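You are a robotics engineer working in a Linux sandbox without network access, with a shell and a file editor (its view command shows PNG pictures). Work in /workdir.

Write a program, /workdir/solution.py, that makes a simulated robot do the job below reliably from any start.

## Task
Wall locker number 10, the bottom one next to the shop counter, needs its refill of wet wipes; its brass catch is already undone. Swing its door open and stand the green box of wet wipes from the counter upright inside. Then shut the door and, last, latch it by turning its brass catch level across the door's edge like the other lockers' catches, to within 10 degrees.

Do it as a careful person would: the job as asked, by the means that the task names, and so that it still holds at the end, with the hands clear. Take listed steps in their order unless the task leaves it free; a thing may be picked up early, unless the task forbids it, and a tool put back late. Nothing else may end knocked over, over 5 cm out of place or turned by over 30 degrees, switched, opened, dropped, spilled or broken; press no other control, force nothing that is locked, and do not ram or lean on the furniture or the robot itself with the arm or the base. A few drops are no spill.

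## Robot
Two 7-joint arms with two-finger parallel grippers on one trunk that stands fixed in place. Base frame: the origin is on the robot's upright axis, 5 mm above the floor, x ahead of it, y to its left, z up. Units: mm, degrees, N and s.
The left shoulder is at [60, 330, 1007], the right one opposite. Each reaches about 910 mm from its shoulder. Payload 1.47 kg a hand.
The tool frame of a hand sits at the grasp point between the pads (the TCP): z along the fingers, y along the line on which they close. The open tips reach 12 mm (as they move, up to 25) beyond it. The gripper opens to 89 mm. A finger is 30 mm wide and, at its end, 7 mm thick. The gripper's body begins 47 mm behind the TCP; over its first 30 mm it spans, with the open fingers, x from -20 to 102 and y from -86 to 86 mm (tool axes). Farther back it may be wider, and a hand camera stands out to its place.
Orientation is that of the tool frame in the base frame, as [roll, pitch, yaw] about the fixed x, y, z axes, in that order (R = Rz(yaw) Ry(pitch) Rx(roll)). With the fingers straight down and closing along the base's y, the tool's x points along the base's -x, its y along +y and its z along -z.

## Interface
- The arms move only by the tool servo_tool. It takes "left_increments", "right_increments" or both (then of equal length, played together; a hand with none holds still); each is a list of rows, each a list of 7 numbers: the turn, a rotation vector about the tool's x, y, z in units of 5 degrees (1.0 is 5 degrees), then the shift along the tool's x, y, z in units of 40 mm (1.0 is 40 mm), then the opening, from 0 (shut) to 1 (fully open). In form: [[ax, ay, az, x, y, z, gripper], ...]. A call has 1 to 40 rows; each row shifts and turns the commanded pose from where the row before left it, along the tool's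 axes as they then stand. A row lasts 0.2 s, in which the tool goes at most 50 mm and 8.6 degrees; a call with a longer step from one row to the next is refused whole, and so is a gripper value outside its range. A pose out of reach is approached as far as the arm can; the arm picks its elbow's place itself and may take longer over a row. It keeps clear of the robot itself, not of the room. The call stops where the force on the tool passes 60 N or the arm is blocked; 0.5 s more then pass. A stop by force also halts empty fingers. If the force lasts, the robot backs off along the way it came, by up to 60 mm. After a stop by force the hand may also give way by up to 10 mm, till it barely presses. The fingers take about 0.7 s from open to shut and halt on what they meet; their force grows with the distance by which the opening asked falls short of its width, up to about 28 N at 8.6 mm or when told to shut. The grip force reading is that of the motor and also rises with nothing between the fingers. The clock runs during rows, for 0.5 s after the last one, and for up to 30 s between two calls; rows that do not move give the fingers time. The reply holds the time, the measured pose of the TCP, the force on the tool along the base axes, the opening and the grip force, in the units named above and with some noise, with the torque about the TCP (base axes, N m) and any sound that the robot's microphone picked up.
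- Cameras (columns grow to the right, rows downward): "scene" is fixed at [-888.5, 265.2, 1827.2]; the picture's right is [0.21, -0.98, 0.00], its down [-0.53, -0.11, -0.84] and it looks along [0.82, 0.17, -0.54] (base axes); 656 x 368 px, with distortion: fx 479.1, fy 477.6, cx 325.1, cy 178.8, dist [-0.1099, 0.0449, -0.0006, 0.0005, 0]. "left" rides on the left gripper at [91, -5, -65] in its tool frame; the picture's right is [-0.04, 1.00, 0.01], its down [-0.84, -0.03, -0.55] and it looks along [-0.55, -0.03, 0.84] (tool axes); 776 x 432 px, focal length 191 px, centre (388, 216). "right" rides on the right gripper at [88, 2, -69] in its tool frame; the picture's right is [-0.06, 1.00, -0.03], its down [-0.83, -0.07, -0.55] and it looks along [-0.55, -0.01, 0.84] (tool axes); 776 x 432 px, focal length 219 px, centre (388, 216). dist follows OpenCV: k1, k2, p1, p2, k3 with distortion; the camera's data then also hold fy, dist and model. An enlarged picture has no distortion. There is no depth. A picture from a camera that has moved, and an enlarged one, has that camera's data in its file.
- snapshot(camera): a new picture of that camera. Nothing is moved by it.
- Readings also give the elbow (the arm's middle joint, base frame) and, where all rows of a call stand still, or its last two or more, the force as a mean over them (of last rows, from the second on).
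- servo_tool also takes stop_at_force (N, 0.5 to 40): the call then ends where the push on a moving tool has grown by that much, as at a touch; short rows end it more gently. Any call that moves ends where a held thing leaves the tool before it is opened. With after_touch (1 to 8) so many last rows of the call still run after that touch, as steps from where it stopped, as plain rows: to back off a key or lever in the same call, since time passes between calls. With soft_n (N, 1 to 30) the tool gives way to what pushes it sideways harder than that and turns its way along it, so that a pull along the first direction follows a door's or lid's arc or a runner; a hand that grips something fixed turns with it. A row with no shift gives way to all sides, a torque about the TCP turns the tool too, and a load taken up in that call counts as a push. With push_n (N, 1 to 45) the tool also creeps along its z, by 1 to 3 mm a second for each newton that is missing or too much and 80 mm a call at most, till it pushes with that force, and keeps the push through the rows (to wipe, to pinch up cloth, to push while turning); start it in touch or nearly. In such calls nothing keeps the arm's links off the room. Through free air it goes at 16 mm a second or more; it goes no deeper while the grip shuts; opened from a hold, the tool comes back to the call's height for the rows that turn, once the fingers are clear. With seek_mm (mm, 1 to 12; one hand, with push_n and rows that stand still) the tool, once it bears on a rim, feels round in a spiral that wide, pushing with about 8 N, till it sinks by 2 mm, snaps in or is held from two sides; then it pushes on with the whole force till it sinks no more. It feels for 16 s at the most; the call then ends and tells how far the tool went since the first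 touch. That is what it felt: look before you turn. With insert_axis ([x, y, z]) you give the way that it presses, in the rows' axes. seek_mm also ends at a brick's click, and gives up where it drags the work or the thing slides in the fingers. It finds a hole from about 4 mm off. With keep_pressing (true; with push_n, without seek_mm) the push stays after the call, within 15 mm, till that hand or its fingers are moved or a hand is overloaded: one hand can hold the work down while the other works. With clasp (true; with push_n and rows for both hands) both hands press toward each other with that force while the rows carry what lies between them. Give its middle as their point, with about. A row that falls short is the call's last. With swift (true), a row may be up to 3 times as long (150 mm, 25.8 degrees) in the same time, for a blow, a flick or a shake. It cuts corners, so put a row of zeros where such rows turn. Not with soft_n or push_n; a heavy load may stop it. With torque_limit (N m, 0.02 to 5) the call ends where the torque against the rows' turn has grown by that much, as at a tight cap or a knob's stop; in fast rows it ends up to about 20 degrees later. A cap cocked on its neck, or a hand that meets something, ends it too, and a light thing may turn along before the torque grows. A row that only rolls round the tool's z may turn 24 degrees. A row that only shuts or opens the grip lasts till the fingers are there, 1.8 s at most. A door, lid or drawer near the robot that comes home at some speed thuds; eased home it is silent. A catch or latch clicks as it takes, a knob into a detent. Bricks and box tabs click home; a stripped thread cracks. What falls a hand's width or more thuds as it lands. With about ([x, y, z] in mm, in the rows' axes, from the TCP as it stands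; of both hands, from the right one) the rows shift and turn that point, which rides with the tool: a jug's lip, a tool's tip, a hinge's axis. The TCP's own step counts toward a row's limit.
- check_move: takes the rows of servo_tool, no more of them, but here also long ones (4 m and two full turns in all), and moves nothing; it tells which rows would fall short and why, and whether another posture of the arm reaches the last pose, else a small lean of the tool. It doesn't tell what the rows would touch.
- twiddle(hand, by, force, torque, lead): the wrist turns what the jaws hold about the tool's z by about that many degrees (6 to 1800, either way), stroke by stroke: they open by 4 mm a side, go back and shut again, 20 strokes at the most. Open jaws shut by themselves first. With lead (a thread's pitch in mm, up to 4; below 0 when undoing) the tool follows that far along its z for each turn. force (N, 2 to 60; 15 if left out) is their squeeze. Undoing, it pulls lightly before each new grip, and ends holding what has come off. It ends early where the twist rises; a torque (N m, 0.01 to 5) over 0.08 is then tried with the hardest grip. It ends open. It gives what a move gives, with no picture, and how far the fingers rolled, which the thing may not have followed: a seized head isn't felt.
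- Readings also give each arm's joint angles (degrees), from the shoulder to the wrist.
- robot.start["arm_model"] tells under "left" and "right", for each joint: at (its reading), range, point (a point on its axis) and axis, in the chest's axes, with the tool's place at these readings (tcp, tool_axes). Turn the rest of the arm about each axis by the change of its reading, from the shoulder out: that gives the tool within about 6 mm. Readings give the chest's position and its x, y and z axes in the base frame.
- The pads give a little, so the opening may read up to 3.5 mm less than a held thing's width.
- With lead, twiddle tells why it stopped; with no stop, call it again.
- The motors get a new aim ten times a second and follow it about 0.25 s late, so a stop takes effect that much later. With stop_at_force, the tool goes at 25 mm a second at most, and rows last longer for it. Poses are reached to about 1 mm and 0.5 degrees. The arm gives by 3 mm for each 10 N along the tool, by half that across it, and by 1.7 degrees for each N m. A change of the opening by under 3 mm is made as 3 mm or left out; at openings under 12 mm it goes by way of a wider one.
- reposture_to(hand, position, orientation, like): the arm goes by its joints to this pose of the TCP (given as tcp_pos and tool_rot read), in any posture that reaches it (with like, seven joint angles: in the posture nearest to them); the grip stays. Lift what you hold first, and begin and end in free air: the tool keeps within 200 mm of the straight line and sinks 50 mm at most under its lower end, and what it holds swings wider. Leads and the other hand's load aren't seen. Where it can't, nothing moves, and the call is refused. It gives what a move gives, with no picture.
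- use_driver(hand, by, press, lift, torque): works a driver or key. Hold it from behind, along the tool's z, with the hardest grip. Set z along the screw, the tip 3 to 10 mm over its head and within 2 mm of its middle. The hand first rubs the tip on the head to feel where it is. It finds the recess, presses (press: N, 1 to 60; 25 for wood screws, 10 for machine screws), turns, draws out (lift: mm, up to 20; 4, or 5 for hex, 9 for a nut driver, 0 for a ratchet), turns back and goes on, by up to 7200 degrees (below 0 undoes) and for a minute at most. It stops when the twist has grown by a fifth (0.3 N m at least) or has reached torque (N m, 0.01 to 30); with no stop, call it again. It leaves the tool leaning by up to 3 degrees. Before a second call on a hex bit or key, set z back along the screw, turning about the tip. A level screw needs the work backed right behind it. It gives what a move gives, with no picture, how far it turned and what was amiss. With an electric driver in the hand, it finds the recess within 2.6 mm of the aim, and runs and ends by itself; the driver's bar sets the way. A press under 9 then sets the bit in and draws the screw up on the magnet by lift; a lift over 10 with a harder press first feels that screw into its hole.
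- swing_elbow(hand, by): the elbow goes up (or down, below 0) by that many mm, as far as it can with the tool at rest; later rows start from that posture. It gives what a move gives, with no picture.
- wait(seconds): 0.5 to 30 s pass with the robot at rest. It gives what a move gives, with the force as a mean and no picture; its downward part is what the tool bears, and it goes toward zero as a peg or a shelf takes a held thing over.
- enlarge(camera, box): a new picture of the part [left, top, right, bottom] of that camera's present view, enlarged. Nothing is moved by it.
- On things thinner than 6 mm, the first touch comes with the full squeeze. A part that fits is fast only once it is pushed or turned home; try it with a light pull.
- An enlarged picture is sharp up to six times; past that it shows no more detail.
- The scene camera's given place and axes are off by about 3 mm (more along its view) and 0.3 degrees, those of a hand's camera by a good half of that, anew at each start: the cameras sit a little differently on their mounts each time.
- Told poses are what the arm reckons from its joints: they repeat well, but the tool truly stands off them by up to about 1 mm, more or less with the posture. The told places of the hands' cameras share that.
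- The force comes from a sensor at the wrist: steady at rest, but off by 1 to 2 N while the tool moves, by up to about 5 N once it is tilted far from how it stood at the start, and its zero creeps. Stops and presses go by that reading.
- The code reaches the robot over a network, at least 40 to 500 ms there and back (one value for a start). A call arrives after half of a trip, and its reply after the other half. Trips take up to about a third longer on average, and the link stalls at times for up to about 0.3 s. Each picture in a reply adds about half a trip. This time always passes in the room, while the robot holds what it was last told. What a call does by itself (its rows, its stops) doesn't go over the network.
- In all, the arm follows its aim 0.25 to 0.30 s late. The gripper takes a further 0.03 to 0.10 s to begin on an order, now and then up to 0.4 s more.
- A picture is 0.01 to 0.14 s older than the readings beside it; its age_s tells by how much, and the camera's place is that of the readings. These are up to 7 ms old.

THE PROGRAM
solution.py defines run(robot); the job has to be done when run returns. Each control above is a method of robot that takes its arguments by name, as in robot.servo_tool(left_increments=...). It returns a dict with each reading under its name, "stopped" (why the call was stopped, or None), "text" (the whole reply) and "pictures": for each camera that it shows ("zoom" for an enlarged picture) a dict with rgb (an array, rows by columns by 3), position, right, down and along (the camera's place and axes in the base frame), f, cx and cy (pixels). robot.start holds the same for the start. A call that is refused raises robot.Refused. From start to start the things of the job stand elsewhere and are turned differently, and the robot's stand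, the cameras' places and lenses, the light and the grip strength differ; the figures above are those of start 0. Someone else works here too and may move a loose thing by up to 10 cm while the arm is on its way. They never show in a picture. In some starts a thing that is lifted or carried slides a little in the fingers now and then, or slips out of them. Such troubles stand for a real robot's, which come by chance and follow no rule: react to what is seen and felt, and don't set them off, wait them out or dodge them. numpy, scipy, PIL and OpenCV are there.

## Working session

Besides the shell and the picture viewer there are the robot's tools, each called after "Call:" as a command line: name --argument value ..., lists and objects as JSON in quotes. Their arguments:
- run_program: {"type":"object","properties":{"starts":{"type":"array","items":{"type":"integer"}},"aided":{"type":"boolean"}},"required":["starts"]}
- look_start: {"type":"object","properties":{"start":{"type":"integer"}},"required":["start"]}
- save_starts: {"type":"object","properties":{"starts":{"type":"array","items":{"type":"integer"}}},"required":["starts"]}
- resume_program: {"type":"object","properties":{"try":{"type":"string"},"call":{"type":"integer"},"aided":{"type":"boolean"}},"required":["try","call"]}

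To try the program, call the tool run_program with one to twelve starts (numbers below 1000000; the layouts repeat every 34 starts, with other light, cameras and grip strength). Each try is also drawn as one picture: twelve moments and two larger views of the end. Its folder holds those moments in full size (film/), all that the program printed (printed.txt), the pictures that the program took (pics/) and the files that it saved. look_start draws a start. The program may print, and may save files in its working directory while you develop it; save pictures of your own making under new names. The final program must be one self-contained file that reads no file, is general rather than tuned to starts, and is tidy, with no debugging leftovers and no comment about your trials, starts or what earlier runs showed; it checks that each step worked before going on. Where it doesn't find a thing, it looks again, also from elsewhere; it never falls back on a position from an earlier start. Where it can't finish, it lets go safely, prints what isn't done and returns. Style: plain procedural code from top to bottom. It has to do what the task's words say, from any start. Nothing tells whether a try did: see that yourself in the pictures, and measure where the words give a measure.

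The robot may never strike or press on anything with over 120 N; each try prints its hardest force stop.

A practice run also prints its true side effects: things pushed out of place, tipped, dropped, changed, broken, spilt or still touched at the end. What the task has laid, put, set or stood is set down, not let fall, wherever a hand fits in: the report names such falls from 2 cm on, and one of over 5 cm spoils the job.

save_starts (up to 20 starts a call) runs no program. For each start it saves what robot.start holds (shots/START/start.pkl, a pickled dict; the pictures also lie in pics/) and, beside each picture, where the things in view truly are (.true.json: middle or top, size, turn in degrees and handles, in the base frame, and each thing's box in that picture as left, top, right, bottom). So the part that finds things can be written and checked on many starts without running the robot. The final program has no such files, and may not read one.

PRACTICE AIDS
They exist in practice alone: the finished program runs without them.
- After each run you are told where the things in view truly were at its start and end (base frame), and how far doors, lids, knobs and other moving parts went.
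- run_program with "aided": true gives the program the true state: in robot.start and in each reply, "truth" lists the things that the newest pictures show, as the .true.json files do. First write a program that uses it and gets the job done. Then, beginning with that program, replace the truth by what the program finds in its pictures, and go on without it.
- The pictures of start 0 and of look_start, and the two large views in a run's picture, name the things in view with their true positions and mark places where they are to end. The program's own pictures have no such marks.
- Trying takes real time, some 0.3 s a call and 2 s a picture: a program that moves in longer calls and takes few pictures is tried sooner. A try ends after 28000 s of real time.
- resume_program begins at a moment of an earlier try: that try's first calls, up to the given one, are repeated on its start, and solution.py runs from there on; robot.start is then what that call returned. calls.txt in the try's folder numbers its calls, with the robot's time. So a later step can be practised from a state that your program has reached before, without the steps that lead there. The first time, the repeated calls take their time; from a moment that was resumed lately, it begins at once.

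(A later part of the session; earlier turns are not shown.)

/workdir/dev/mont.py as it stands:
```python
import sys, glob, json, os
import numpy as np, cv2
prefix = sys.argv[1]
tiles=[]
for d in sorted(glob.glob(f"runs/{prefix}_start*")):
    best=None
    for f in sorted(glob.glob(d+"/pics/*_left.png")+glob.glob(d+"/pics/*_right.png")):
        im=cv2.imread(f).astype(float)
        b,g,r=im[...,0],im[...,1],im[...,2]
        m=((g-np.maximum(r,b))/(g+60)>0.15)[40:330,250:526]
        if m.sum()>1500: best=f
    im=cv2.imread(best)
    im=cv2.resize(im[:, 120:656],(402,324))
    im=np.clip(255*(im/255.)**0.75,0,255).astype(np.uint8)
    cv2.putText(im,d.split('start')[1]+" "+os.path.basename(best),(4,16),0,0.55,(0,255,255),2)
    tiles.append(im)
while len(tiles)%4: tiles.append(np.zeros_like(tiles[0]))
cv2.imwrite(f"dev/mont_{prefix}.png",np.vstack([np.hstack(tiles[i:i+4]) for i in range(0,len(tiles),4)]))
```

View /workdir/dev/mont_032.png

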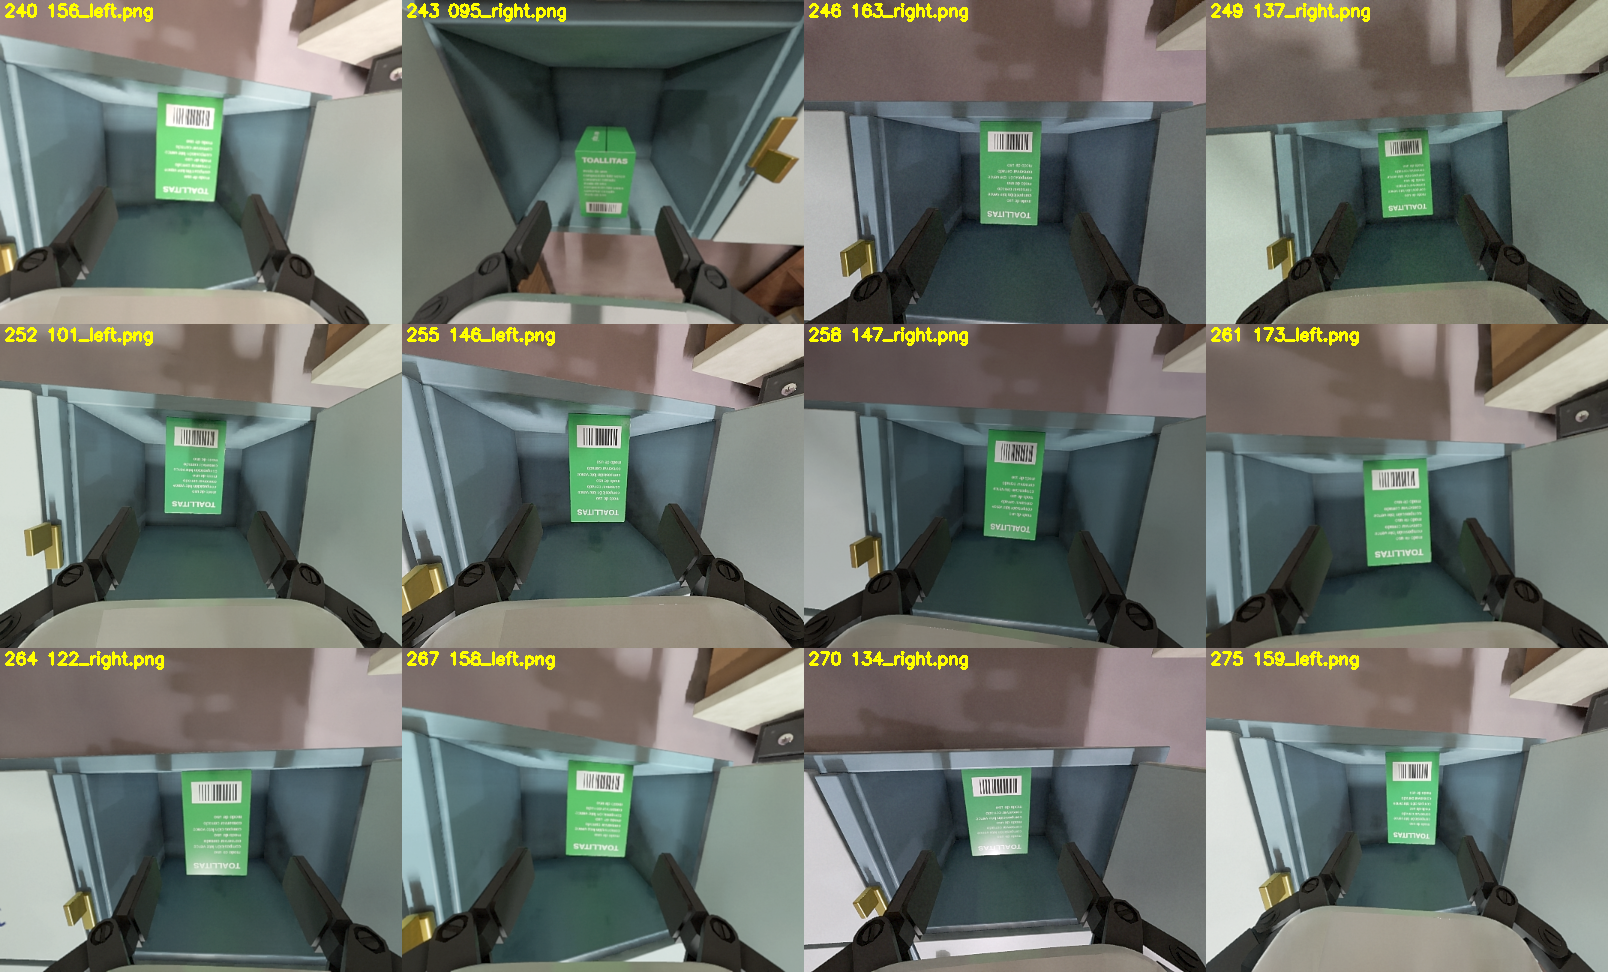

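```bash
cd /workdir && cat src/*.py | cmp - solution.py && cmp solution.py runs/032_start240/solution.py && echo same; grep -n -E "truth|open\(|pickle|imwrite|savez|time\.sleep|start [0-9]" solution.py; for d in runs/032_start*; do echo "$d scene looks: $(ls $d/pics/*_scene.png | wc -l)  printed: $(cat $d/printed.txt | tr '\n' '|')"; done
```

```text
same
runs/032_start240 scene looks: 3  printed: Done: locker 10 is filled and latched|
runs/032_start243 scene looks: 2  printed: Done: locker 10 is filled and latched|
runs/032_start246 scene looks: 3  printed: Done: locker 10 is filled and latched|
runs/032_start249 scene looks: 2  printed: Done: locker 10 is filled and latched|
runs/032_start252 scene looks: 2  printed: Done: locker 10 is filled and latched|
runs/032_start255 scene looks: 2  printed: Done: locker 10 is filled and latched|
runs/032_start258 scene looks: 2  printed: Done: locker 10 is filled and latched|
runs/032_start261 scene looks: 2  printed: Done: locker 10 is filled and latched|
runs/032_start264 scene looks: 2  printed: Done: locker 10 is filled and latched|
runs/032_start267 scene looks: 2  printed: Done: locker 10 is filled and latched|
runs/032_start270 scene looks: 2  printed: Done: locker 10 is filled and latched|
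runs/032_start275 scene looks: 2  printed: Done: locker 10 is filled and latched|
```

Call:
run_program --starts '[306,307,310,312,313,315,316,318,319,321,322]' --aided false

```text
start 306: the program ran to its end; ended at 374 s after 211 calls; force stops 0; side effects: none; picture: runs/033_start306/film.png
truly, at the start (base frame, mm): locker ten door middle [294.0, 670.0, 1141.0], turned to 0.0 degrees (shut 0.0, open 88.0); wet wipes box middle [-23.0, 852.0, 937.0], turned 70.0 degrees; locker ten catch middle [377.0, 551.0, 1170.0], turned to 90.0 degrees (shut 0.0, open 90.0); locker seven catch middle [371.0, 558.0, 1401.0], turned to -0.0 degrees (shut 0.0, open 90.0); locker eight door middle [483.0, 449.0, 1381.0], turned to 0.0 degrees (shut 0.0, open 88.0); locker eleven door middle [483.0, 449.0, 1141.0], turned to 0.0 degrees (shut 0.0, open 88.0); locker eight catch middle [560.0, 338.0, 1401.0], turned to -0.0 degrees (shut 0.0, open 90.0); locker seven door middle [294.0, 670.0, 1381.0], turned to 0.0 degrees (shut 0.0, open 88.0); locker eleven catch middle [560.0, 338.0, 1161.0], turned to -0.0 degrees (shut 0.0, open 90.0); coconut cologne bottle middle [549.0, -292.0, 1280.0], turned -123.0 degrees; coconut cologne bottle middle [599.0, -247.0, 1280.0], turned -137.0 degrees; coconut cologne bottle middle [499.0, -337.0, 1280.0], turned -128.0 degrees; strawberry cologne bottle middle [651.0, -202.0, 1280.0], turned -125.0 degrees; strawberry cologne bottle middle [703.0, -158.0, 1280.0], turned -126.0 degrees; locker nine door middle [672.0, 229.0, 1381.0], turned to 0.0 degrees (shut 0.0, open 88.0); locker five door middle [483.0, 449.0, 1621.0], turned to 0.0 degrees (shut 0.0, open 88.0)
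truly, at the end (base frame, mm): locker ten door middle [294.0, 670.0, 1141.0], turned to -0.0 degrees (shut 0.0, open 88.0); locker ten catch middle [371.0, 558.0, 1162.0], turned to 4.8 degrees (shut 0.0, open 90.0); locker eleven door middle [483.0, 449.0, 1141.0], turned to 0.0 degrees (shut 0.0, open 88.0); locker eight door middle [483.0, 449.0, 1381.0], turned to 0.0 degrees (shut 0.0, open 88.0); locker seven catch middle [371.0, 558.0, 1401.0], turned to -0.0 degrees (shut 0.0, open 90.0); locker eight catch middle [560.0, 338.0, 1401.0], turned to -0.0 degrees (shut 0.0, open 90.0); locker seven door middle [294.0, 670.0, 1381.0], turned to 0.0 degrees (shut 0.0, open 88.0); locker eleven catch middle [560.0, 338.0, 1161.0], turned to -0.0 degrees (shut 0.0, open 90.0); locker five door middle [483.0, 449.0, 1621.0], turned to 0.0 degrees (shut 0.0, open 88.0); locker nine door middle [672.0, 229.0, 1381.0], turned to 0.0 degrees (shut 0.0, open 88.0); locker four catch middle [371.0, 558.0, 1641.0], turned to -0.0 degrees (shut 0.0, open 90.0); locker twelve door middle [672.0, 229.0, 1141.0], turned to 0.0 degrees (shut 0.0, open 88.0)
truly, parts that move: locker ten door turns from 0 (shut) to 88 (open) degrees: 0 at the start, 0 to 84.5 on the way, -0 at the end; locker ten catch turns from 0 (shut) to 90 (open) degrees: 90 at the start, 4.8 to 90 on the way, 4.8 at the end; locker seven catch turns from 0 (shut) to 90 (open) degrees: -0 at the start, -0 to -0 on the way, -0 at the end; locker eight door turns from 0 (shut) to 88 (open) degrees: 0 at the start, 0 to 0 on the way, 0 at the end; locker eleven door turns from 0 (shut) to 88 (open) degrees: 0 at the start, 0 to 0 on the way, 0 at the end; locker eight catch turns from 0 (shut) to 90 (open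) degrees: -0 at the start, -0 to -0 on the way, -0 at the end; locker seven door turns from 0 (shut) to 88 (open) degrees: 0 at the start, 0 to 0 on the way, 0 at the end; locker eleven catch turns from 0 (shut) to 90 (open) degrees: -0 at the start, -0 to -0 on the way, -0 at the end
Done: locker 10 is filled and latched

start 307: the program ran to its end; ended at 252 s after 171 calls; force stops 0; side effects: none; picture: runs/033_start307/film.png
truly, at the start (base frame, mm): locker ten door middle [624.0, 244.0, 1139.0], turned to 0.0 degrees (shut 0.0, open 88.0); wet wipes box middle [382.0, 593.0, 935.0], turned -108.0 degrees; locker ten catch middle [605.0, 101.0, 1167.0], turned to 90.0 degrees (shut 0.0, open 90.0); locker seven catch middle [606.0, 110.0, 1398.0], turned to -0.0 degrees (shut 0.0, open 90.0); locker eight door middle [615.0, -45.0, 1379.0], turned to 0.0 degrees (shut 0.0, open 88.0); locker eleven door middle [615.0, -45.0, 1139.0], turned to 0.0 degrees (shut 0.0, open 88.0); locker eleven catch middle [596.0, -180.0, 1158.0], turned to -0.0 degrees (shut 0.0, open 90.0); locker eight catch middle [596.0, -180.0, 1398.0], turned to -0.0 degrees (shut 0.0, open 90.0); locker seven door middle [624.0, 244.0, 1379.0], turned to 0.0 degrees (shut 0.0, open 88.0)
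truly, at the end (base frame, mm): locker ten door middle [624.0, 244.0, 1139.0], turned to -0.0 degrees (shut 0.0, open 88.0); locker ten catch middle [606.0, 110.0, 1158.0], turned to -0.0 degrees (shut 0.0, open 90.0); coconut cologne bottle middle [231.0, -638.0, 1277.0], turned -179.0 degrees; strawberry cologne bottle middle [299.0, -639.0, 1277.0], turned -168.0 degrees; coconut cologne bottle middle [163.0, -637.0, 1277.0], turned -165.0 degrees; strawberry cologne bottle middle [367.0, -642.0, 1277.0], turned -169.0 degrees; coconut cologne bottle middle [96.0, -636.0, 1277.0], turned -170.0 degrees; strawberry cologne bottle middle [298.0, -709.0, 1277.0], turned -174.0 degrees; coconut cologne bottle middle [161.0, -705.0, 1277.0], turned -163.0 degrees; strawberry cologne bottle middle [437.0, -644.0, 1277.0], turned -175.0 degrees; strawberry cologne bottle middle [365.0, -714.0, 1277.0], turned 175.0 degrees; coconut cologne bottle middle [96.0, -704.0, 1277.0], turned 162.0 degrees; locker seven catch middle [606.0, 110.0, 1398.0], turned to -0.0 degrees (shut 0.0, open 90.0); locker seven door middle [624.0, 244.0, 1379.0], turned to 0.0 degrees (shut 0.0, open 88.0); locker eleven door middle [615.0, -45.0, 1139.0], turned to -0.0 degrees (shut 0.0, open 88.0); talc cologne bottle middle [505.0, -647.0, 1277.0], turned -166.0 degrees
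truly, parts that move: locker ten door turns from 0 (shut) to 88 (open) degrees: 0 at the start, 0 to 84.4 on the way, -0 at the end; locker ten catch turns from 0 (shut) to 90 (open) degrees: 90 at the start, -0 to 90 on the way, -0 at the end; locker seven catch turns from 0 (shut) to 90 (open) degrees: -0 at the start, -0 to -0 on the way, -0 at the end; locker eight door turns from 0 (shut) to 88 (open) degrees: 0 at the start, 0 to 0 on the way, 0 at the end; locker eleven door turns from 0 (shut) to 88 (open) degrees: 0 at the start, 0 to 0 on the way, -0 at the end; locker eleven catch turns from 0 (shut) to 90 (open) degrees: -0 at the start, -0 to -0 on the way, -0 at the end; locker eight catch turns from 0 (shut) to 90 (open) degrees: -0 at the start, -0 to -0 on the way, -0 at the end; locker seven door turns from 0 (shut) to 88 (open) degrees: 0 at the start, 0 to 0 on the way, 0 at the end
Done: locker 10 is filled and latched

start 310: the program ran to its end; ended at 306 s after 167 calls; force stops 0; side effects: none; picture: runs/033_start310/film.png
truly, at the start (base frame, mm): locker ten door middle [675.0, -233.0, 1141.0], turned to 0.0 degrees (shut 0.0, open 88.0); wet wipes box middle [806.0, 125.0, 931.0], turned -60.0 degrees; locker ten catch middle [563.0, -325.0, 1169.0], turned to 90.0 degrees (shut 0.0, open 90.0); locker eight door middle [469.0, -437.0, 1381.0], turned to 0.0 degrees (shut 0.0, open 88.0); locker eleven door middle [469.0, -437.0, 1141.0], turned to 0.0 degrees (shut 0.0, open 88.0); locker eleven catch middle [363.0, -523.0, 1160.0], turned to -0.0 degrees (shut 0.0, open 90.0); locker seven catch middle [569.0, -318.0, 1400.0], turned to -0.0 degrees (shut 0.0, open 90.0); locker eight catch middle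 [363.0, -523.0, 1400.0], turned to -0.0 degrees (shut 0.0, open 90.0); locker seven door middle [675.0, -233.0, 1381.0], turned to 0.0 degrees (shut 0.0, open 88.0); locker nine door middle [263.0, -641.0, 1381.0], turned to 0.0 degrees (shut 0.0, open 88.0); locker twelve door middle [263.0, -641.0, 1141.0], turned to 0.0 degrees (shut 0.0, open 88.0); locker five door middle [469.0, -437.0, 1621.0], turned to 0.0 degrees (shut 0.0, open 88.0)
truly, at the end (base frame, mm): locker ten door middle [675.0, -233.0, 1141.0], turned to 0.0 degrees (shut 0.0, open 88.0); locker ten catch middle [569.0, -318.0, 1160.0], turned to -0.0 degrees (shut 0.0, open 90.0); locker nine door middle [263.0, -641.0, 1381.0], turned to 0.0 degrees (shut 0.0, open 88.0); locker eight catch middle [363.0, -523.0, 1400.0], turned to -0.0 degrees (shut 0.0, open 90.0); locker eleven catch middle [363.0, -523.0, 1160.0], turned to -0.0 degrees (shut 0.0, open 90.0); locker twelve door middle [263.0, -641.0, 1141.0], turned to 0.0 degrees (shut 0.0, open 88.0); locker nine catch middle [157.0, -727.0, 1400.0], turned to -0.0 degrees (shut 0.0, open 90.0); locker twelve catch middle [157.0, -727.0, 1160.0], turned to -0.0 degrees (shut 0.0, open 90.0); locker eight door middle [469.0, -437.0, 1381.0], turned to 0.0 degrees (shut 0.0, open 88.0); locker seven catch middle [569.0, -318.0, 1400.0], turned to -0.0 degrees (shut 0.0, open 90.0); locker eleven door middle [469.0, -437.0, 1141.0], turned to 0.0 degrees (shut 0.0, open 88.0); locker seven door middle [675.0, -233.0, 1381.0], turned to 0.0 degrees (shut 0.0, open 88.0); locker six door middle [263.0, -641.0, 1621.0], turned to 0.0 degrees (shut 0.0, open 88.0); strawberry cologne bottle middle [-72.0, -749.0, 1279.0], turned 141.0 degrees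; talc cologne bottle middle [-24.0, -799.0, 1279.0], turned 150.0 degrees; strawberry cologne bottle middle [-121.0, -700.0, 1279.0], turned 148.0 degrees
truly, parts that move: locker ten door turns from 0 (shut) to 88 (open) degrees: 0 at the start, 0 to 84.7 on the way, 0 at the end; locker ten catch turns from 0 (shut) to 90 (open) degrees: 90 at the start, -0 to 90 on the way, -0 at the end; locker eight door turns from 0 (shut) to 88 (open) degrees: 0 at the start, 0 to 0 on the way, 0 at the end; locker eleven door turns from 0 (shut) to 88 (open) degrees: 0 at the start, 0 to 0 on the way, 0 at the end; locker eleven catch turns from 0 (shut) to 90 (open) degrees: -0 at the start, -0 to -0 on the way, -0 at the end; locker seven catch turns from 0 (shut) to 90 (open) degrees: -0 at the start, -0 to -0 on the way, -0 at the end; locker eight catch turns from 0 (shut) to 90 (open) degrees: -0 at the start, -0 to -0 on the way, -0 at the end; locker seven door turns from 0 (shut) to 88 (open) degrees: 0 at the start, 0 to 0 on the way, 0 at the end
Done: locker 10 is filled and latched

start 312: the program ran to its end; ended at 331 s after 211 calls; force stops 0; side effects: none; picture: runs/033_start312/film.png
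truly, at the start (base frame, mm): locker ten door middle [289.0, -649.0, 1146.0], turned to 0.0 degrees (shut 0.0, open 88.0); wet wipes box middle [634.0, -640.0, 938.0], turned -173.0 degrees; locker ten catch middle [146.0, -630.0, 1175.0], turned to 90.0 degrees (shut 0.0, open 90.0); locker seven catch middle [155.0, -630.0, 1406.0], turned to -0.0 degrees (shut 0.0, open 90.0); locker seven door middle [289.0, -649.0, 1386.0], turned to 0.0 degrees (shut 0.0, open 88.0)
truly, at the end (base frame, mm): locker ten door middle [289.0, -649.0, 1146.0], turned to -0.0 degrees (shut 0.0, open 88.0); locker ten catch middle [155.0, -630.0, 1166.0], turned to -0.0 degrees (shut 0.0, open 90.0); locker eleven door middle [0.0, -639.0, 1146.0], turned to -0.0 degrees (shut 0.0, open 88.0); locker seven catch middle [155.0, -630.0, 1406.0], turned to -0.0 degrees (shut 0.0, open 90.0); locker seven door middle [289.0, -649.0, 1386.0], turned to 0.0 degrees (shut 0.0, open 88.0); locker eight door middle [0.0, -639.0, 1386.0], turned to 0.0 degrees (shut 0.0, open 88.0); locker eleven catch middle [-135.0, -620.0, 1166.0], turned to -0.0 degrees (shut 0.0, open 90.0)
truly, parts that move: locker ten door turns from 0 (shut) to 88 (open) degrees: 0 at the start, 0 to 84.3 on the way, -0 at the end; locker ten catch turns from 0 (shut) to 90 (open) degrees: 90 at the start, -0 to 90 on the way, -0 at the end; locker seven catch turns from 0 (shut) to 90 (open) degrees: -0 at the start, -0 to -0 on the way, -0 at the end; locker seven door turns from 0 (shut) to 88 (open) degrees: 0 at the start, 0 to 0 on the way, 0 at the end; locker eleven door turns from 0 (shut) to 88 (open) degrees: 0 at the start, 0 to 0 on the way, -0 at the end; locker eight door turns from 0 (shut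) to 88 (open) degrees: 0 at the start, 0 to 0 on the way, 0 at the end; locker eleven catch turns from 0 (shut) to 90 (open) degrees: -0 at the start, -0 to -0 on the way, -0 at the end; locker eight catch turns from 0 (shut) to 90 (open) degrees: -0 at the start, -0 to -0 on the way, -0 at the end
Done: locker 10 is filled and latched

start 313: the program ran to its end; ended at 274 s after 170 calls; force stops 0; side effects: none; picture: runs/033_start313/film.png
truly, at the start (base frame, mm): locker ten door middle [624.0, 356.0, 1146.0], turned to 0.0 degrees (shut 0.0, open 88.0); wet wipes box middle [364.0, 715.0, 935.0], turned 84.0 degrees; locker ten catch middle [617.0, 211.0, 1174.0], turned to 90.0 degrees (shut 0.0, open 90.0); locker eight door middle [638.0, 66.0, 1386.0], turned to 0.0 degrees (shut 0.0, open 88.0); locker eleven door middle [638.0, 66.0, 1146.0], turned to 0.0 degrees (shut 0.0, open 88.0); locker eleven catch middle [630.0, -69.0, 1165.0], turned to -0.0 degrees (shut 0.0, open 90.0); locker seven catch middle [617.0, 220.0, 1405.0], turned to -0.0 degrees (shut 0.0, open 90.0); locker seven door middle [624.0, 356.0, 1386.0], turned to 0.0 degrees (shut 0.0, open 88.0); locker nine door middle [652.0, -223.0, 1386.0], turned to 0.0 degrees (shut 0.0, open 88.0)
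truly, at the end (base frame, mm): locker ten door middle [624.0, 356.0, 1146.0], turned to 0.0 degrees (shut 0.0, open 88.0); locker ten catch middle [617.0, 220.0, 1166.0], turned to 0.0 degrees (shut 0.0, open 90.0); locker seven catch middle [617.0, 220.0, 1405.0], turned to -0.0 degrees (shut 0.0, open 90.0); locker seven door middle [624.0, 356.0, 1386.0], turned to 0.0 degrees (shut 0.0, open 88.0); locker eleven catch middle [630.0, -69.0, 1165.0], turned to -0.0 degrees (shut 0.0, open 90.0); locker twelve door middle [652.0, -223.0, 1146.0], turned to 0.0 degrees (shut 0.0, open 88.0); locker eight door middle [638.0, 66.0, 1386.0], turned to 0.0 degrees (shut 0.0, open 88.0); locker eight catch middle [630.0, -69.0, 1405.0], turned to -0.0 degrees (shut 0.0, open 90.0); locker eleven door middle [638.0, 66.0, 1146.0], turned to 0.0 degrees (shut 0.0, open 88.0); locker nine door middle [652.0, -223.0, 1386.0], turned to 0.0 degrees (shut 0.0, open 88.0); locker nine catch middle [644.0, -359.0, 1405.0], turned to -0.0 degrees (shut 0.0, open 90.0); locker four catch middle [617.0, 220.0, 1645.0], turned to -0.0 degrees (shut 0.0, open 90.0); locker four door middle [624.0, 356.0, 1626.0], turned to 0.0 degrees (shut 0.0, open 88.0); strawberry cologne bottle middle [370.0, -551.0, 1284.0], turned -163.0 degrees; strawberry cologne bottle middle [438.0, -548.0, 1284.0], turned -164.0 degrees; coconut cologne bottle middle [302.0, -554.0, 1284.0], turned -175.0 degrees
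truly, parts that move: locker ten door turns from 0 (shut) to 88 (open) degrees: 0 at the start, 0 to 84.3 on the way, 0 at the end; locker ten catch turns from 0 (shut) to 90 (open) degrees: 90 at the start, -0 to 90 on the way, 0 at the end; locker eight door turns from 0 (shut) to 88 (open) degrees: 0 at the start, 0 to 0 on the way, 0 at the end; locker eleven door turns from 0 (shut) to 88 (open) degrees: 0 at the start, 0 to 0 on the way, 0 at the end; locker eleven catch turns from 0 (shut) to 90 (open) degrees: -0 at the start, -0 to -0 on the way, -0 at the end; locker seven catch turns from 0 (shut) to 90 (open) degrees: -0 at the start, -0 to -0 on the way, -0 at the end; locker seven door turns from 0 (shut) to 88 (open) degrees: 0 at the start, 0 to 0 on the way, 0 at the end; locker nine door turns from 0 (shut) to 88 (open) degrees: 0 at the start, 0 to 0 on the way, 0 at the end
Done: locker 10 is filled and latched

start 315: the program ran to its end; ended at 218 s after 142 calls; force stops 0; side effects: none; picture: runs/033_start315/film.png
truly, at the start (base frame, mm): locker ten door middle [679.0, -249.0, 1138.0], turned to 0.0 degrees (shut 0.0, open 88.0); wet wipes box middle [860.0, 55.0, 931.0], turned 68.0 degrees; locker ten catch middle [565.0, -338.0, 1167.0], turned to 90.0 degrees (shut 0.0, open 90.0); locker eight door middle [469.0, -449.0, 1378.0], turned to 0.0 degrees (shut 0.0, open 88.0); locker eight catch middle [362.0, -532.0, 1398.0], turned to -0.0 degrees (shut 0.0, open 90.0); locker seven catch middle [571.0, -332.0, 1398.0], turned to -0.0 degrees (shut 0.0, open 90.0); locker eleven catch middle [362.0, -532.0, 1158.0], turned to -0.0 degrees (shut 0.0, open 90.0); locker eleven door middle [469.0,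 -449.0, 1138.0], turned to 0.0 degrees (shut 0.0, open 88.0); locker nine door middle [260.0, -650.0, 1378.0], turned to 0.0 degrees (shut 0.0, open 88.0); locker five door middle [469.0, -449.0, 1618.0], turned to 0.0 degrees (shut 0.0, open 88.0)
truly, at the end (base frame, mm): locker ten door middle [679.0, -249.0, 1138.0], turned to 0.0 degrees (shut 0.0, open 88.0); locker ten catch middle [571.0, -332.0, 1158.0], turned to -0.0 degrees (shut 0.0, open 90.0); locker nine door middle [260.0, -650.0, 1378.0], turned to 0.0 degrees (shut 0.0, open 88.0); locker eight catch middle [362.0, -532.0, 1398.0], turned to -0.0 degrees (shut 0.0, open 90.0); locker twelve door middle [260.0, -650.0, 1138.0], turned to 0.0 degrees (shut 0.0, open 88.0); locker eleven catch middle [362.0, -532.0, 1158.0], turned to -0.0 degrees (shut 0.0, open 90.0); locker twelve catch middle [152.0, -733.0, 1158.0], turned to -0.0 degrees (shut 0.0, open 90.0); locker eight door middle [469.0, -449.0, 1378.0], turned to 0.0 degrees (shut 0.0, open 88.0); locker seven catch middle [571.0, -332.0, 1398.0], turned to -0.0 degrees (shut 0.0, open 90.0); locker eleven door middle [469.0, -449.0, 1138.0], turned to 0.0 degrees (shut 0.0, open 88.0); locker seven door middle [679.0, -249.0, 1378.0], turned to 0.0 degrees (shut 0.0, open 88.0); strawberry cologne bottle middle [-77.0, -752.0, 1277.0], turned 140.0 degrees; talc cologne bottle middle [-30.0, -802.0, 1277.0], turned 149.0 degrees; strawberry cologne bottle middle [-125.0, -702.0, 1277.0], turned 147.0 degrees; talc cologne bottle middle [14.0, -851.0, 1277.0], turned 125.0 degrees; strawberry cologne bottle middle [-172.0, -652.0, 1277.0], turned 148.0 degrees
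truly, parts that move: locker ten door turns from 0 (shut) to 88 (open) degrees: 0 at the start, 0 to 85.6 on the way, 0 at the end; locker ten catch turns from 0 (shut) to 90 (open) degrees: 90 at the start, -0 to 90 on the way, -0 at the end; locker eight door turns from 0 (shut) to 88 (open) degrees: 0 at the start, 0 to 0 on the way, 0 at the end; locker eight catch turns from 0 (shut) to 90 (open) degrees: -0 at the start, -0 to -0 on the way, -0 at the end; locker seven catch turns from 0 (shut) to 90 (open) degrees: -0 at the start, -0 to -0 on the way, -0 at the end; locker eleven catch turns from 0 (shut) to 90 (open) degrees: -0 at the start, -0 to -0 on the way, -0 at the end; locker eleven door turns from 0 (shut) to 88 (open) degrees: 0 at the start, 0 to 0 on the way, 0 at the end; locker nine door turns from 0 (shut) to 88 (open) degrees: 0 at the start, 0 to 0 on the way, 0 at the end
Done: locker 10 is filled and latched

start 316: the program ran to its end; ended at 281 s after 186 calls; force stops 0; side effects: none; picture: runs/033_start316/film.png
truly, at the start (base frame, mm): locker ten door middle [246.0, -700.0, 1149.0], turned to 0.0 degrees (shut 0.0, open 88.0); wet wipes box middle [589.0, -553.0, 939.0], turned -96.0 degrees; locker ten catch middle [103.0, -676.0, 1178.0], turned to 90.0 degrees (shut 0.0, open 90.0); locker seven catch middle [112.0, -677.0, 1409.0], turned to -0.0 degrees (shut 0.0, open 90.0); locker seven door middle [246.0, -700.0, 1389.0], turned to 0.0 degrees (shut 0.0, open 88.0); locker eight door middle [-43.0, -680.0, 1389.0], turned to 0.0 degrees (shut 0.0, open 88.0)
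truly, at the end (base frame, mm): locker ten door middle [246.0, -700.0, 1149.0], turned to 0.0 degrees (shut 0.0, open 88.0); locker ten catch middle [112.0, -677.0, 1169.0], turned to 0.0 degrees (shut 0.0, open 90.0); locker seven catch middle [112.0, -677.0, 1409.0], turned to -0.0 degrees (shut 0.0, open 90.0); locker seven door middle [246.0, -700.0, 1389.0], turned to 0.0 degrees (shut 0.0, open 88.0); locker eleven door middle [-43.0, -680.0, 1149.0], turned to 0.0 degrees (shut 0.0, open 88.0); locker eight door middle [-43.0, -680.0, 1389.0], turned to 0.0 degrees (shut 0.0, open 88.0); locker eleven catch middle [-177.0, -657.0, 1169.0], turned to -0.0 degrees (shut 0.0, open 90.0)
truly, parts that move: locker ten door turns from 0 (shut) to 88 (open) degrees: 0 at the start, 0 to 84.7 on the way, 0 at the end; locker ten catch turns from 0 (shut) to 90 (open) degrees: 90 at the start, -0 to 90 on the way, 0 at the end; locker seven catch turns from 0 (shut) to 90 (open) degrees: -0 at the start, -0 to -0 on the way, -0 at the end; locker seven door turns from 0 (shut) to 88 (open) degrees: 0 at the start, 0 to 0 on the way, 0 at the end; locker eight door turns from 0 (shut) to 88 (open) degrees: 0 at the start, 0 to 0 on the way, 0 at the end; card reader enter key slides from 0 (shut) to 2 (open) mm: -0 at the start, -0 to -0 on the way, -0 at the end; locker eleven door turns from 0 (shut) to 88 (open) degrees: 0 at the start, 0 to 0 on the way, 0 at the end; locker eight catch turns from 0 (shut) to 90 (open) degrees: -0 at the start, -0 to -0 on the way, -0 at the end
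Done: locker 10 is filled and latched

start 318: the program ran to its end; ended at 257 s after 142 calls; force stops 0; side effects: none; picture: runs/033_start318/film.png
truly, at the start (base frame, mm): locker ten door middle [695.0, -237.0, 1155.0], turned to 0.0 degrees (shut 0.0, open 88.0); wet wipes box middle [848.0, 74.0, 947.0], turned 108.0 degrees; locker ten catch middle [583.0, -329.0, 1184.0], turned to 90.0 degrees (shut 0.0, open 90.0); locker eight door middle [489.0, -441.0, 1395.0], turned to 0.0 degrees (shut 0.0, open 88.0); locker eleven door middle [489.0, -441.0, 1155.0], turned to 0.0 degrees (shut 0.0, open 88.0); locker seven catch middle [589.0, -322.0, 1415.0], turned to -0.0 degrees (shut 0.0, open 90.0); locker eleven catch middle [384.0, -527.0, 1175.0], turned to -0.0 degrees (shut 0.0, open 90.0); locker eight catch middle [384.0, -527.0, 1415.0], turned to -0.0 degrees (shut 0.0, open 90.0); locker seven door middle [695.0, -237.0, 1395.0], turned to 0.0 degrees (shut 0.0, open 88.0); locker five door middle [489.0, -441.0, 1635.0], turned to 0.0 degrees (shut 0.0, open 88.0)
truly, at the end (base frame, mm): locker ten door middle [695.0, -237.0, 1155.0], turned to 0.0 degrees (shut 0.0, open 88.0); locker ten catch middle [589.0, -322.0, 1175.0], turned to -0.0 degrees (shut 0.0, open 90.0); locker nine door middle [284.0, -646.0, 1395.0], turned to 0.0 degrees (shut 0.0, open 88.0); locker eight catch middle [384.0, -527.0, 1415.0], turned to -0.0 degrees (shut 0.0, open 90.0); locker seven catch middle [589.0, -322.0, 1415.0], turned to -0.0 degrees (shut 0.0, open 90.0); locker eleven catch middle [384.0, -527.0, 1175.0], turned to -0.0 degrees (shut 0.0, open 90.0); locker seven door middle [695.0, -237.0, 1395.0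], turned to 0.0 degrees (shut 0.0, open 88.0); locker twelve door middle [284.0, -646.0, 1155.0], turned to 0.0 degrees (shut 0.0, open 88.0); locker nine catch middle [178.0, -731.0, 1415.0], turned to -0.0 degrees (shut 0.0, open 90.0); locker twelve catch middle [178.0, -731.0, 1175.0], turned to -0.0 degrees (shut 0.0, open 90.0); locker eleven door middle [489.0, -441.0, 1155.0], turned to 0.0 degrees (shut 0.0, open 88.0); locker eight door middle [489.0, -441.0, 1395.0], turned to 0.0 degrees (shut 0.0, open 88.0); locker six door middle [284.0, -646.0, 1635.0], turned to 0.0 degrees (shut 0.0, open 88.0); strawberry cologne bottle middle [-51.0, -754.0, 1294.0], turned 141.0 degrees; talc cologne bottle middle [-3.0, -804.0, 1294.0], turned 151.0 degrees; strawberry cologne bottle middle [-100.0, -706.0, 1294.0], turned 148.0 degrees
truly, parts that move: locker ten door turns from 0 (shut) to 88 (open) degrees: 0 at the start, 0 to 85.2 on the way, 0 at the end; locker ten catch turns from 0 (shut) to 90 (open) degrees: 90 at the start, -0 to 90 on the way, -0 at the end; locker eight door turns from 0 (shut) to 88 (open) degrees: 0 at the start, 0 to 0 on the way, 0 at the end; locker eleven door turns from 0 (shut) to 88 (open) degrees: 0 at the start, 0 to 0 on the way, 0 at the end; locker seven catch turns from 0 (shut) to 90 (open) degrees: -0 at the start, -0 to -0 on the way, -0 at the end; locker eleven catch turns from 0 (shut) to 90 (open) degrees: -0 at the start, -0 to -0 on the way, -0 at the end; locker eight catch turns from 0 (shut) to 90 (open) degrees: -0 at the start, -0 to -0 on the way, -0 at the end; locker seven door turns from 0 (shut) to 88 (open) degrees: 0 at the start, 0 to 0 on the way, 0 at the end
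Done: locker 10 is filled and latched

start 319: the program ran to its end; ended at 306 s after 195 calls; force stops 0; side effects: none; picture: runs/033_start319/film.png
truly, at the start (base frame, mm): locker ten door middle [690.0, 349.0, 1141.0], turned to 0.0 degrees (shut 0.0, open 88.0); wet wipes box middle [551.0, 688.0, 938.0], turned 79.0 degrees; locker ten catch middle [677.0, 205.0, 1169.0], turned to 90.0 degrees (shut 0.0, open 90.0); locker eight door middle [693.0, 59.0, 1381.0], turned to 0.0 degrees (shut 0.0, open 88.0); locker eight catch middle [679.0, -76.0, 1400.0], turned to -0.0 degrees (shut 0.0, open 90.0); locker eleven catch middle [679.0, -76.0, 1160.0], turned to -0.0 degrees (shut 0.0, open 90.0); locker eleven door middle [693.0, 59.0, 1141.0], turned to 0.0 degrees (shut 0.0, open 88.0); locker seven catch middle [677.0, 214.0, 1400.0], turned to -0.0 degrees (shut 0.0, open 90.0)
truly, at the end (base frame, mm): locker ten door middle [690.0, 349.0, 1141.0], turned to -0.0 degrees (shut 0.0, open 88.0); locker ten catch middle [677.0, 214.0, 1160.0], turned to 0.0 degrees (shut 0.0, open 90.0); locker seven catch middle [677.0, 214.0, 1400.0], turned to -0.0 degrees (shut 0.0, open 90.0); locker eleven door middle [693.0, 59.0, 1141.0], turned to 0.0 degrees (shut 0.0, open 88.0); locker seven door middle [690.0, 349.0, 1381.0], turned to 0.0 degrees (shut 0.0, open 88.0); locker eight catch middle [679.0, -76.0, 1400.0], turned to -0.0 degrees (shut 0.0, open 90.0); locker eight door middle [693.0, 59.0, 1381.0], turned to 0.0 degrees (shut 0.0, open 88.0); locker eleven catch middle [679.0, -76.0, 1160.0], turned to -0.0 degrees (shut 0.0, open 90.0); locker nine door middle [695.0, -231.0, 1381.0], turned to 0.0 degrees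 (shut 0.0, open 88.0); locker twelve door middle [695.0, -231.0, 1141.0], turned to 0.0 degrees (shut 0.0, open 88.0); locker nine catch middle [681.0, -366.0, 1400.0], turned to -0.0 degrees (shut 0.0, open 90.0); locker twelve catch middle [681.0, -366.0, 1160.0], turned to -0.0 degrees (shut 0.0, open 90.0); strawberry cologne bottle middle [400.0, -547.0, 1279.0], turned -166.0 degrees; strawberry cologne bottle middle [469.0, -547.0, 1279.0], turned -166.0 degrees; coconut cologne bottle middle [264.0, -550.0, 1279.0], turned -163.0 degrees; strawberry cologne bottle middle [538.0, -546.0, 1279.0], turned -173.0 degrees
truly, parts that move: locker ten door turns from 0 (shut) to 88 (open) degrees: 0 at the start, 0 to 84.6 on the way, -0 at the end; locker ten catch turns from 0 (shut) to 90 (open) degrees: 90 at the start, -0 to 90 on the way, 0 at the end; locker eight door turns from 0 (shut) to 88 (open) degrees: 0 at the start, 0 to 0 on the way, 0 at the end; locker eight catch turns from 0 (shut) to 90 (open) degrees: -0 at the start, -0 to -0 on the way, -0 at the end; locker eleven catch turns from 0 (shut) to 90 (open) degrees: -0 at the start, -0 to -0 on the way, -0 at the end; locker eleven door turns from 0 (shut) to 88 (open) degrees: 0 at the start, 0 to 0 on the way, 0 at the end; locker seven catch turns from 0 (shut) to 90 (open) degrees: -0 at the start, -0 to -0 on the way, -0 at the end; locker seven door turns from 0 (shut) to 88 (open) degrees: 0 at the start, 0 to 0 on the way, 0 at the end
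Done: locker 10 is filled and latched

start 321: the program ran to its end; ended at 285 s after 147 calls; force stops 0; side effects: none; picture: runs/033_start321/film.png
truly, at the start (base frame, mm): locker ten door middle [714.0, -184.0, 1148.0], turned to 0.0 degrees (shut 0.0, open 88.0); wet wipes box middle [922.0, 76.0, 946.0], turned -20.0 degrees; locker ten catch middle [609.0, -284.0, 1177.0], turned to 90.0 degrees (shut 0.0, open 90.0); locker eight door middle [525.0, -404.0, 1388.0], turned to 0.0 degrees (shut 0.0, open 88.0); locker eight catch middle [426.0, -498.0, 1408.0], turned to -0.0 degrees (shut 0.0, open 90.0); locker eleven catch middle [426.0, -498.0, 1168.0], turned to -0.0 degrees (shut 0.0, open 90.0); locker eleven door middle [525.0, -404.0, 1148.0], turned to 0.0 degrees (shut 0.0, open 88.0); locker seven catch middle [615.0, -277.0, 1408.0], turned to -0.0 degrees (shut 0.0, open 90.0); locker nine door middle [337.0, -624.0, 1388.0], turned to 0.0 degrees (shut 0.0, open 88.0); locker twelve door middle [337.0, -624.0, 1148.0], turned to 0.0 degrees (shut 0.0, open 88.0); locker seven door middle [714.0, -184.0, 1388.0], turned to 0.0 degrees (shut 0.0, open 88.0); locker five door middle [525.0, -404.0, 1628.0], turned to 0.0 degrees (shut 0.0, open 88.0)
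truly, at the end (base frame, mm): locker ten door middle [714.0, -184.0, 1148.0], turned to 0.0 degrees (shut 0.0, open 88.0); locker ten catch middle [615.0, -277.0, 1168.0], turned to -0.0 degrees (shut 0.0, open 90.0); locker nine door middle [337.0, -624.0, 1388.0], turned to 0.0 degrees (shut 0.0, open 88.0); locker nine catch middle [238.0, -718.0, 1408.0], turned to -0.0 degrees (shut 0.0, open 90.0); locker twelve catch middle [238.0, -718.0, 1168.0], turned to -0.0 degrees (shut 0.0, open 90.0); locker twelve door middle [337.0, -624.0, 1148.0], turned to 0.0 degrees (shut 0.0, open 88.0); locker eight catch middle [426.0, -498.0, 1408.0], turned to -0.0 degrees (shut 0.0, open 90.0); locker seven catch middle [615.0, -277.0, 1408.0], turned to -0.0 degrees (shut 0.0, open 90.0); locker eleven door middle [525.0, -404.0, 1148.0], turned to 0.0 degrees (shut 0.0, open 88.0); strawberry cologne bottle middle [12.0, -759.0, 1287.0], turned 146.0 degrees; locker seven door middle [714.0, -184.0, 1388.0], turned to 0.0 degrees (shut 0.0, open 88.0); strawberry cologne bottle middle [-41.0, -714.0, 1287.0], turned 153.0 degrees; talc cologne bottle middle [63.0, -804.0, 1287.0], turned 155.0 degrees; locker eleven catch middle [426.0, -498.0, 1168.0], turned to -0.0 degrees (shut 0.0, open 90.0); strawberry cologne bottle middle [-93.0, -670.0, 1287.0], turned 153.0 degrees; talc cologne bottle middle [112.0, -849.0, 1287.0], turned 131.0 degrees
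truly, parts that move: locker ten door turns from 0 (shut) to 88 (open) degrees: 0 at the start, 0 to 85.2 on the way, 0 at the end; locker ten catch turns from 0 (shut) to 90 (open) degrees: 90 at the start, -0 to 90 on the way, -0 at the end; locker eight door turns from 0 (shut) to 88 (open) degrees: 0 at the start, 0 to 0 on the way, 0 at the end; locker eight catch turns from 0 (shut) to 90 (open) degrees: -0 at the start, -0 to -0 on the way, -0 at the end; locker eleven catch turns from 0 (shut) to 90 (open) degrees: -0 at the start, -0 to -0 on the way, -0 at the end; locker eleven door turns from 0 (shut) to 88 (open) degrees: 0 at the start, 0 to 0 on the way, 0 at the end; locker seven catch turns from 0 (shut) to 90 (open) degrees: -0 at the start, -0 to -0 on the way, -0 at the end; locker nine door turns from 0 (shut) to 88 (open) degrees: 0 at the start, 0 to 0 on the way, 0 at the end
Done: locker 10 is filled and latched

start 322: the program ran to its end; ended at 297 s after 185 calls; force stops 0; side effects: none; picture: runs/033_start322/film.png
truly, at the start (base frame, mm): locker ten door middle [708.0, -251.0, 1150.0], turned to 0.0 degrees (shut 0.0, open 88.0); wet wipes box middle [865.0, 76.0, 948.0], turned -142.0 degrees; locker ten catch middle [596.0, -343.0, 1178.0], turned to 90.0 degrees (shut 0.0, open 90.0); locker eight door middle [503.0, -456.0, 1390.0], turned to 0.0 degrees (shut 0.0, open 88.0); locker eleven door middle [503.0, -456.0, 1150.0], turned to 0.0 degrees (shut 0.0, open 88.0); locker eleven catch middle [397.0, -541.0, 1169.0], turned to -0.0 degrees (shut 0.0, open 90.0); locker eight catch middle [397.0, -541.0, 1409.0], turned to -0.0 degrees (shut 0.0, open 90.0); locker seven catch middle [602.0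, -336.0, 1409.0], turned to -0.0 degrees (shut 0.0, open 90.0); locker nine door middle [298.0, -661.0, 1390.0], turned to 0.0 degrees (shut 0.0, open 88.0); locker twelve door middle [298.0, -661.0, 1150.0], turned to 0.0 degrees (shut 0.0, open 88.0); locker seven door middle [708.0, -251.0, 1390.0], turned to 0.0 degrees (shut 0.0, open 88.0)
truly, at the end (base frame, mm): locker ten door middle [708.0, -251.0, 1150.0], turned to 0.0 degrees (shut 0.0, open 88.0); locker ten catch middle [602.0, -336.0, 1169.0], turned to -0.0 degrees (shut 0.0, open 90.0); locker nine door middle [298.0, -661.0, 1390.0], turned to 0.0 degrees (shut 0.0, open 88.0); locker eight catch middle [397.0, -541.0, 1409.0], turned to -0.0 degrees (shut 0.0, open 90.0); locker seven catch middle [602.0, -336.0, 1409.0], turned to -0.0 degrees (shut 0.0, open 90.0); locker twelve door middle [298.0, -661.0, 1150.0], turned to 0.0 degrees (shut 0.0, open 88.0); locker seven door middle [708.0, -251.0, 1390.0], turned to 0.0 degrees (shut 0.0, open 88.0); locker twelve catch middle [192.0, -747.0, 1169.0], turned to -0.0 degrees (shut 0.0, open 90.0); locker eleven catch middle [397.0, -541.0, 1169.0], turned to -0.0 degrees (shut 0.0, open 90.0); locker eight door middle [503.0, -456.0, 1390.0], turned to 0.0 degrees (shut 0.0, open 88.0); strawberry cologne bottle middle [-36.0, -771.0, 1288.0], turned 141.0 degrees; locker eleven door middle [503.0, -456.0, 1150.0], turned to 0.0 degrees (shut 0.0, open 88.0); strawberry cologne bottle middle [-86.0, -722.0, 1288.0], turned 148.0 degrees; talc cologne bottle middle [11.0, -819.0, 1288.0], turned 151.0 degrees; strawberry cologne bottle middle [-134.0, -673.0, 1288.0], turned 149.0 degrees; talc cologne bottle middle [57.0, -868.0, 1288.0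], turned 126.0 degrees
truly, parts that move: locker ten door turns from 0 (shut) to 88 (open) degrees: 0 at the start, 0 to 85.1 on the way, 0 at the end; locker ten catch turns from 0 (shut) to 90 (open) degrees: 90 at the start, -0 to 90 on the way, -0 at the end; locker eight door turns from 0 (shut) to 88 (open) degrees: 0 at the start, 0 to 0 on the way, 0 at the end; locker eleven door turns from 0 (shut) to 88 (open) degrees: 0 at the start, 0 to 0 on the way, 0 at the end; locker eleven catch turns from 0 (shut) to 90 (open) degrees: -0 at the start, -0 to -0 on the way, -0 at the end; locker eight catch turns from 0 (shut) to 90 (open) degrees: -0 at the start, -0 to -0 on the way, -0 at the end; locker seven catch turns from 0 (shut) to 90 (open) degrees: -0 at the start, -0 to -0 on the way, -0 at the end; locker nine door turns from 0 (shut) to 88 (open) degrees: 0 at the start, 0 to 0 on the way, 0 at the end
Done: locker 10 is filled and latched
```

```bash
cd /workdir && python dev/mont.py 033; for d in runs/033_start*; do echo "$d scene looks: $(ls $d/pics/*_scene.png | wc -l) zooms: $(ls $d/pics/*_zoom.png | wc -l)"; done; echo; sed -n 8,45p runs/032_start246/calls.txt | cut -c1-110; echo; tail -45 runs/033_start306/calls.txt | cut -c1-110 | tr '\n' ';'
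```

```text
runs/033_start306 scene looks: 2 zooms: 7
runs/033_start307 scene looks: 2 zooms: 9
runs/033_start310 scene looks: 3 zooms: 8
runs/033_start312 scene looks: 2 zooms: 9
runs/033_start313 scene looks: 2 zooms: 7
runs/033_start315 scene looks: 2 zooms: 7
runs/033_start316 scene looks: 3 zooms: 9
runs/033_start318 scene looks: 2 zooms: 7
runs/033_start319 scene looks: 3 zooms: 8
runs/033_start321 scene looks: 2 zooms: 7
runs/033_start322 scene looks: 2 zooms: 7

8 15.8 s enlarge
9 19.4 s reposture_to
10 21.1 s reposture_to
11 22.8 s reposture_to
12 24.5 s reposture_to
13 26.2 s reposture_to
14 27.9 s reposture_to
15 29.7 s reposture_to
16 30.1 s snapshot
17 33.8 s servo_tool
18 34.2 s snapshot
19 36.8 s servo_tool
20 37.1 s snapshot
21 37.7 s enlarge
22 40.0 s reposture_to
23 40.5 s snapshot
24 43.6 s servo_tool
25 44.0 s snapshot
26 47.9 s servo_tool
27 49.2 s servo_tool
28 50.5 s servo_tool
29 51.8 s servo_tool
30 53.1 s servo_tool
31 54.5 s servo_tool
32 55.8 s servo_tool
33 57.3 s servo_tool
34 58.4 s servo_tool
35 59.7 s servo_tool
36 61.0 s servo_tool
37 62.3 s servo_tool
38 63.6 s servo_tool
39 64.9 s servo_tool
40 66.8 s servo_tool
41 67.3 s snapshot
42 69.0 s servo_tool
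43 73.0 s reposture_to
44 74.7 s reposture_to
45 76.3 s reposture_to

166 296.4 s servo_tool;167 299.0 s servo_tool;168 299.2 s snapshot;169 299.8 s enlarge;170 301.4 s servo_tool;171 303.4 s servo_tool;172 304.8 s reposture_to;173 306.3 s reposture_to;174 307.9 s reposture_to;175 309.5 s reposture_to;176 311.0 s reposture_to;177 312.6 s reposture_to;178 315.5 s servo_tool;179 318.3 s servo_tool;180 318.6 s snapshot;181 319.1 s enlarge;182 322.5 s servo_tool;183 324.1 s servo_tool;184 325.8 s servo_tool;185 327.3 s servo_tool;186 329.0 s servo_tool;187 330.6 s servo_tool;188 332.1 s servo_tool;189 333.7 s servo_tool;190 335.5 s servo_tool;191 337.3 s servo_tool;192 337.5 s snapshot;193 338.0 s enlarge;194 341.5 s servo_tool;195 344.5 s servo_tool;196 347.2 s servo_tool;197 350.1 s servo_tool;198 352.9 s servo_tool;199 355.7 s servo_tool;200 358.5 s servo_tool;201 360.0 s reposture_to;202 361.3 s reposture_to;203 363.4 s reposture_to;204 365.0 s reposture_to;205 366.6 s reposture_to;206 368.9 s reposture_to;207 371.1 s reposture_to;208 372.6 s reposture_to;209 372.8 s snapshot;210 373.5 s enlarge;
```

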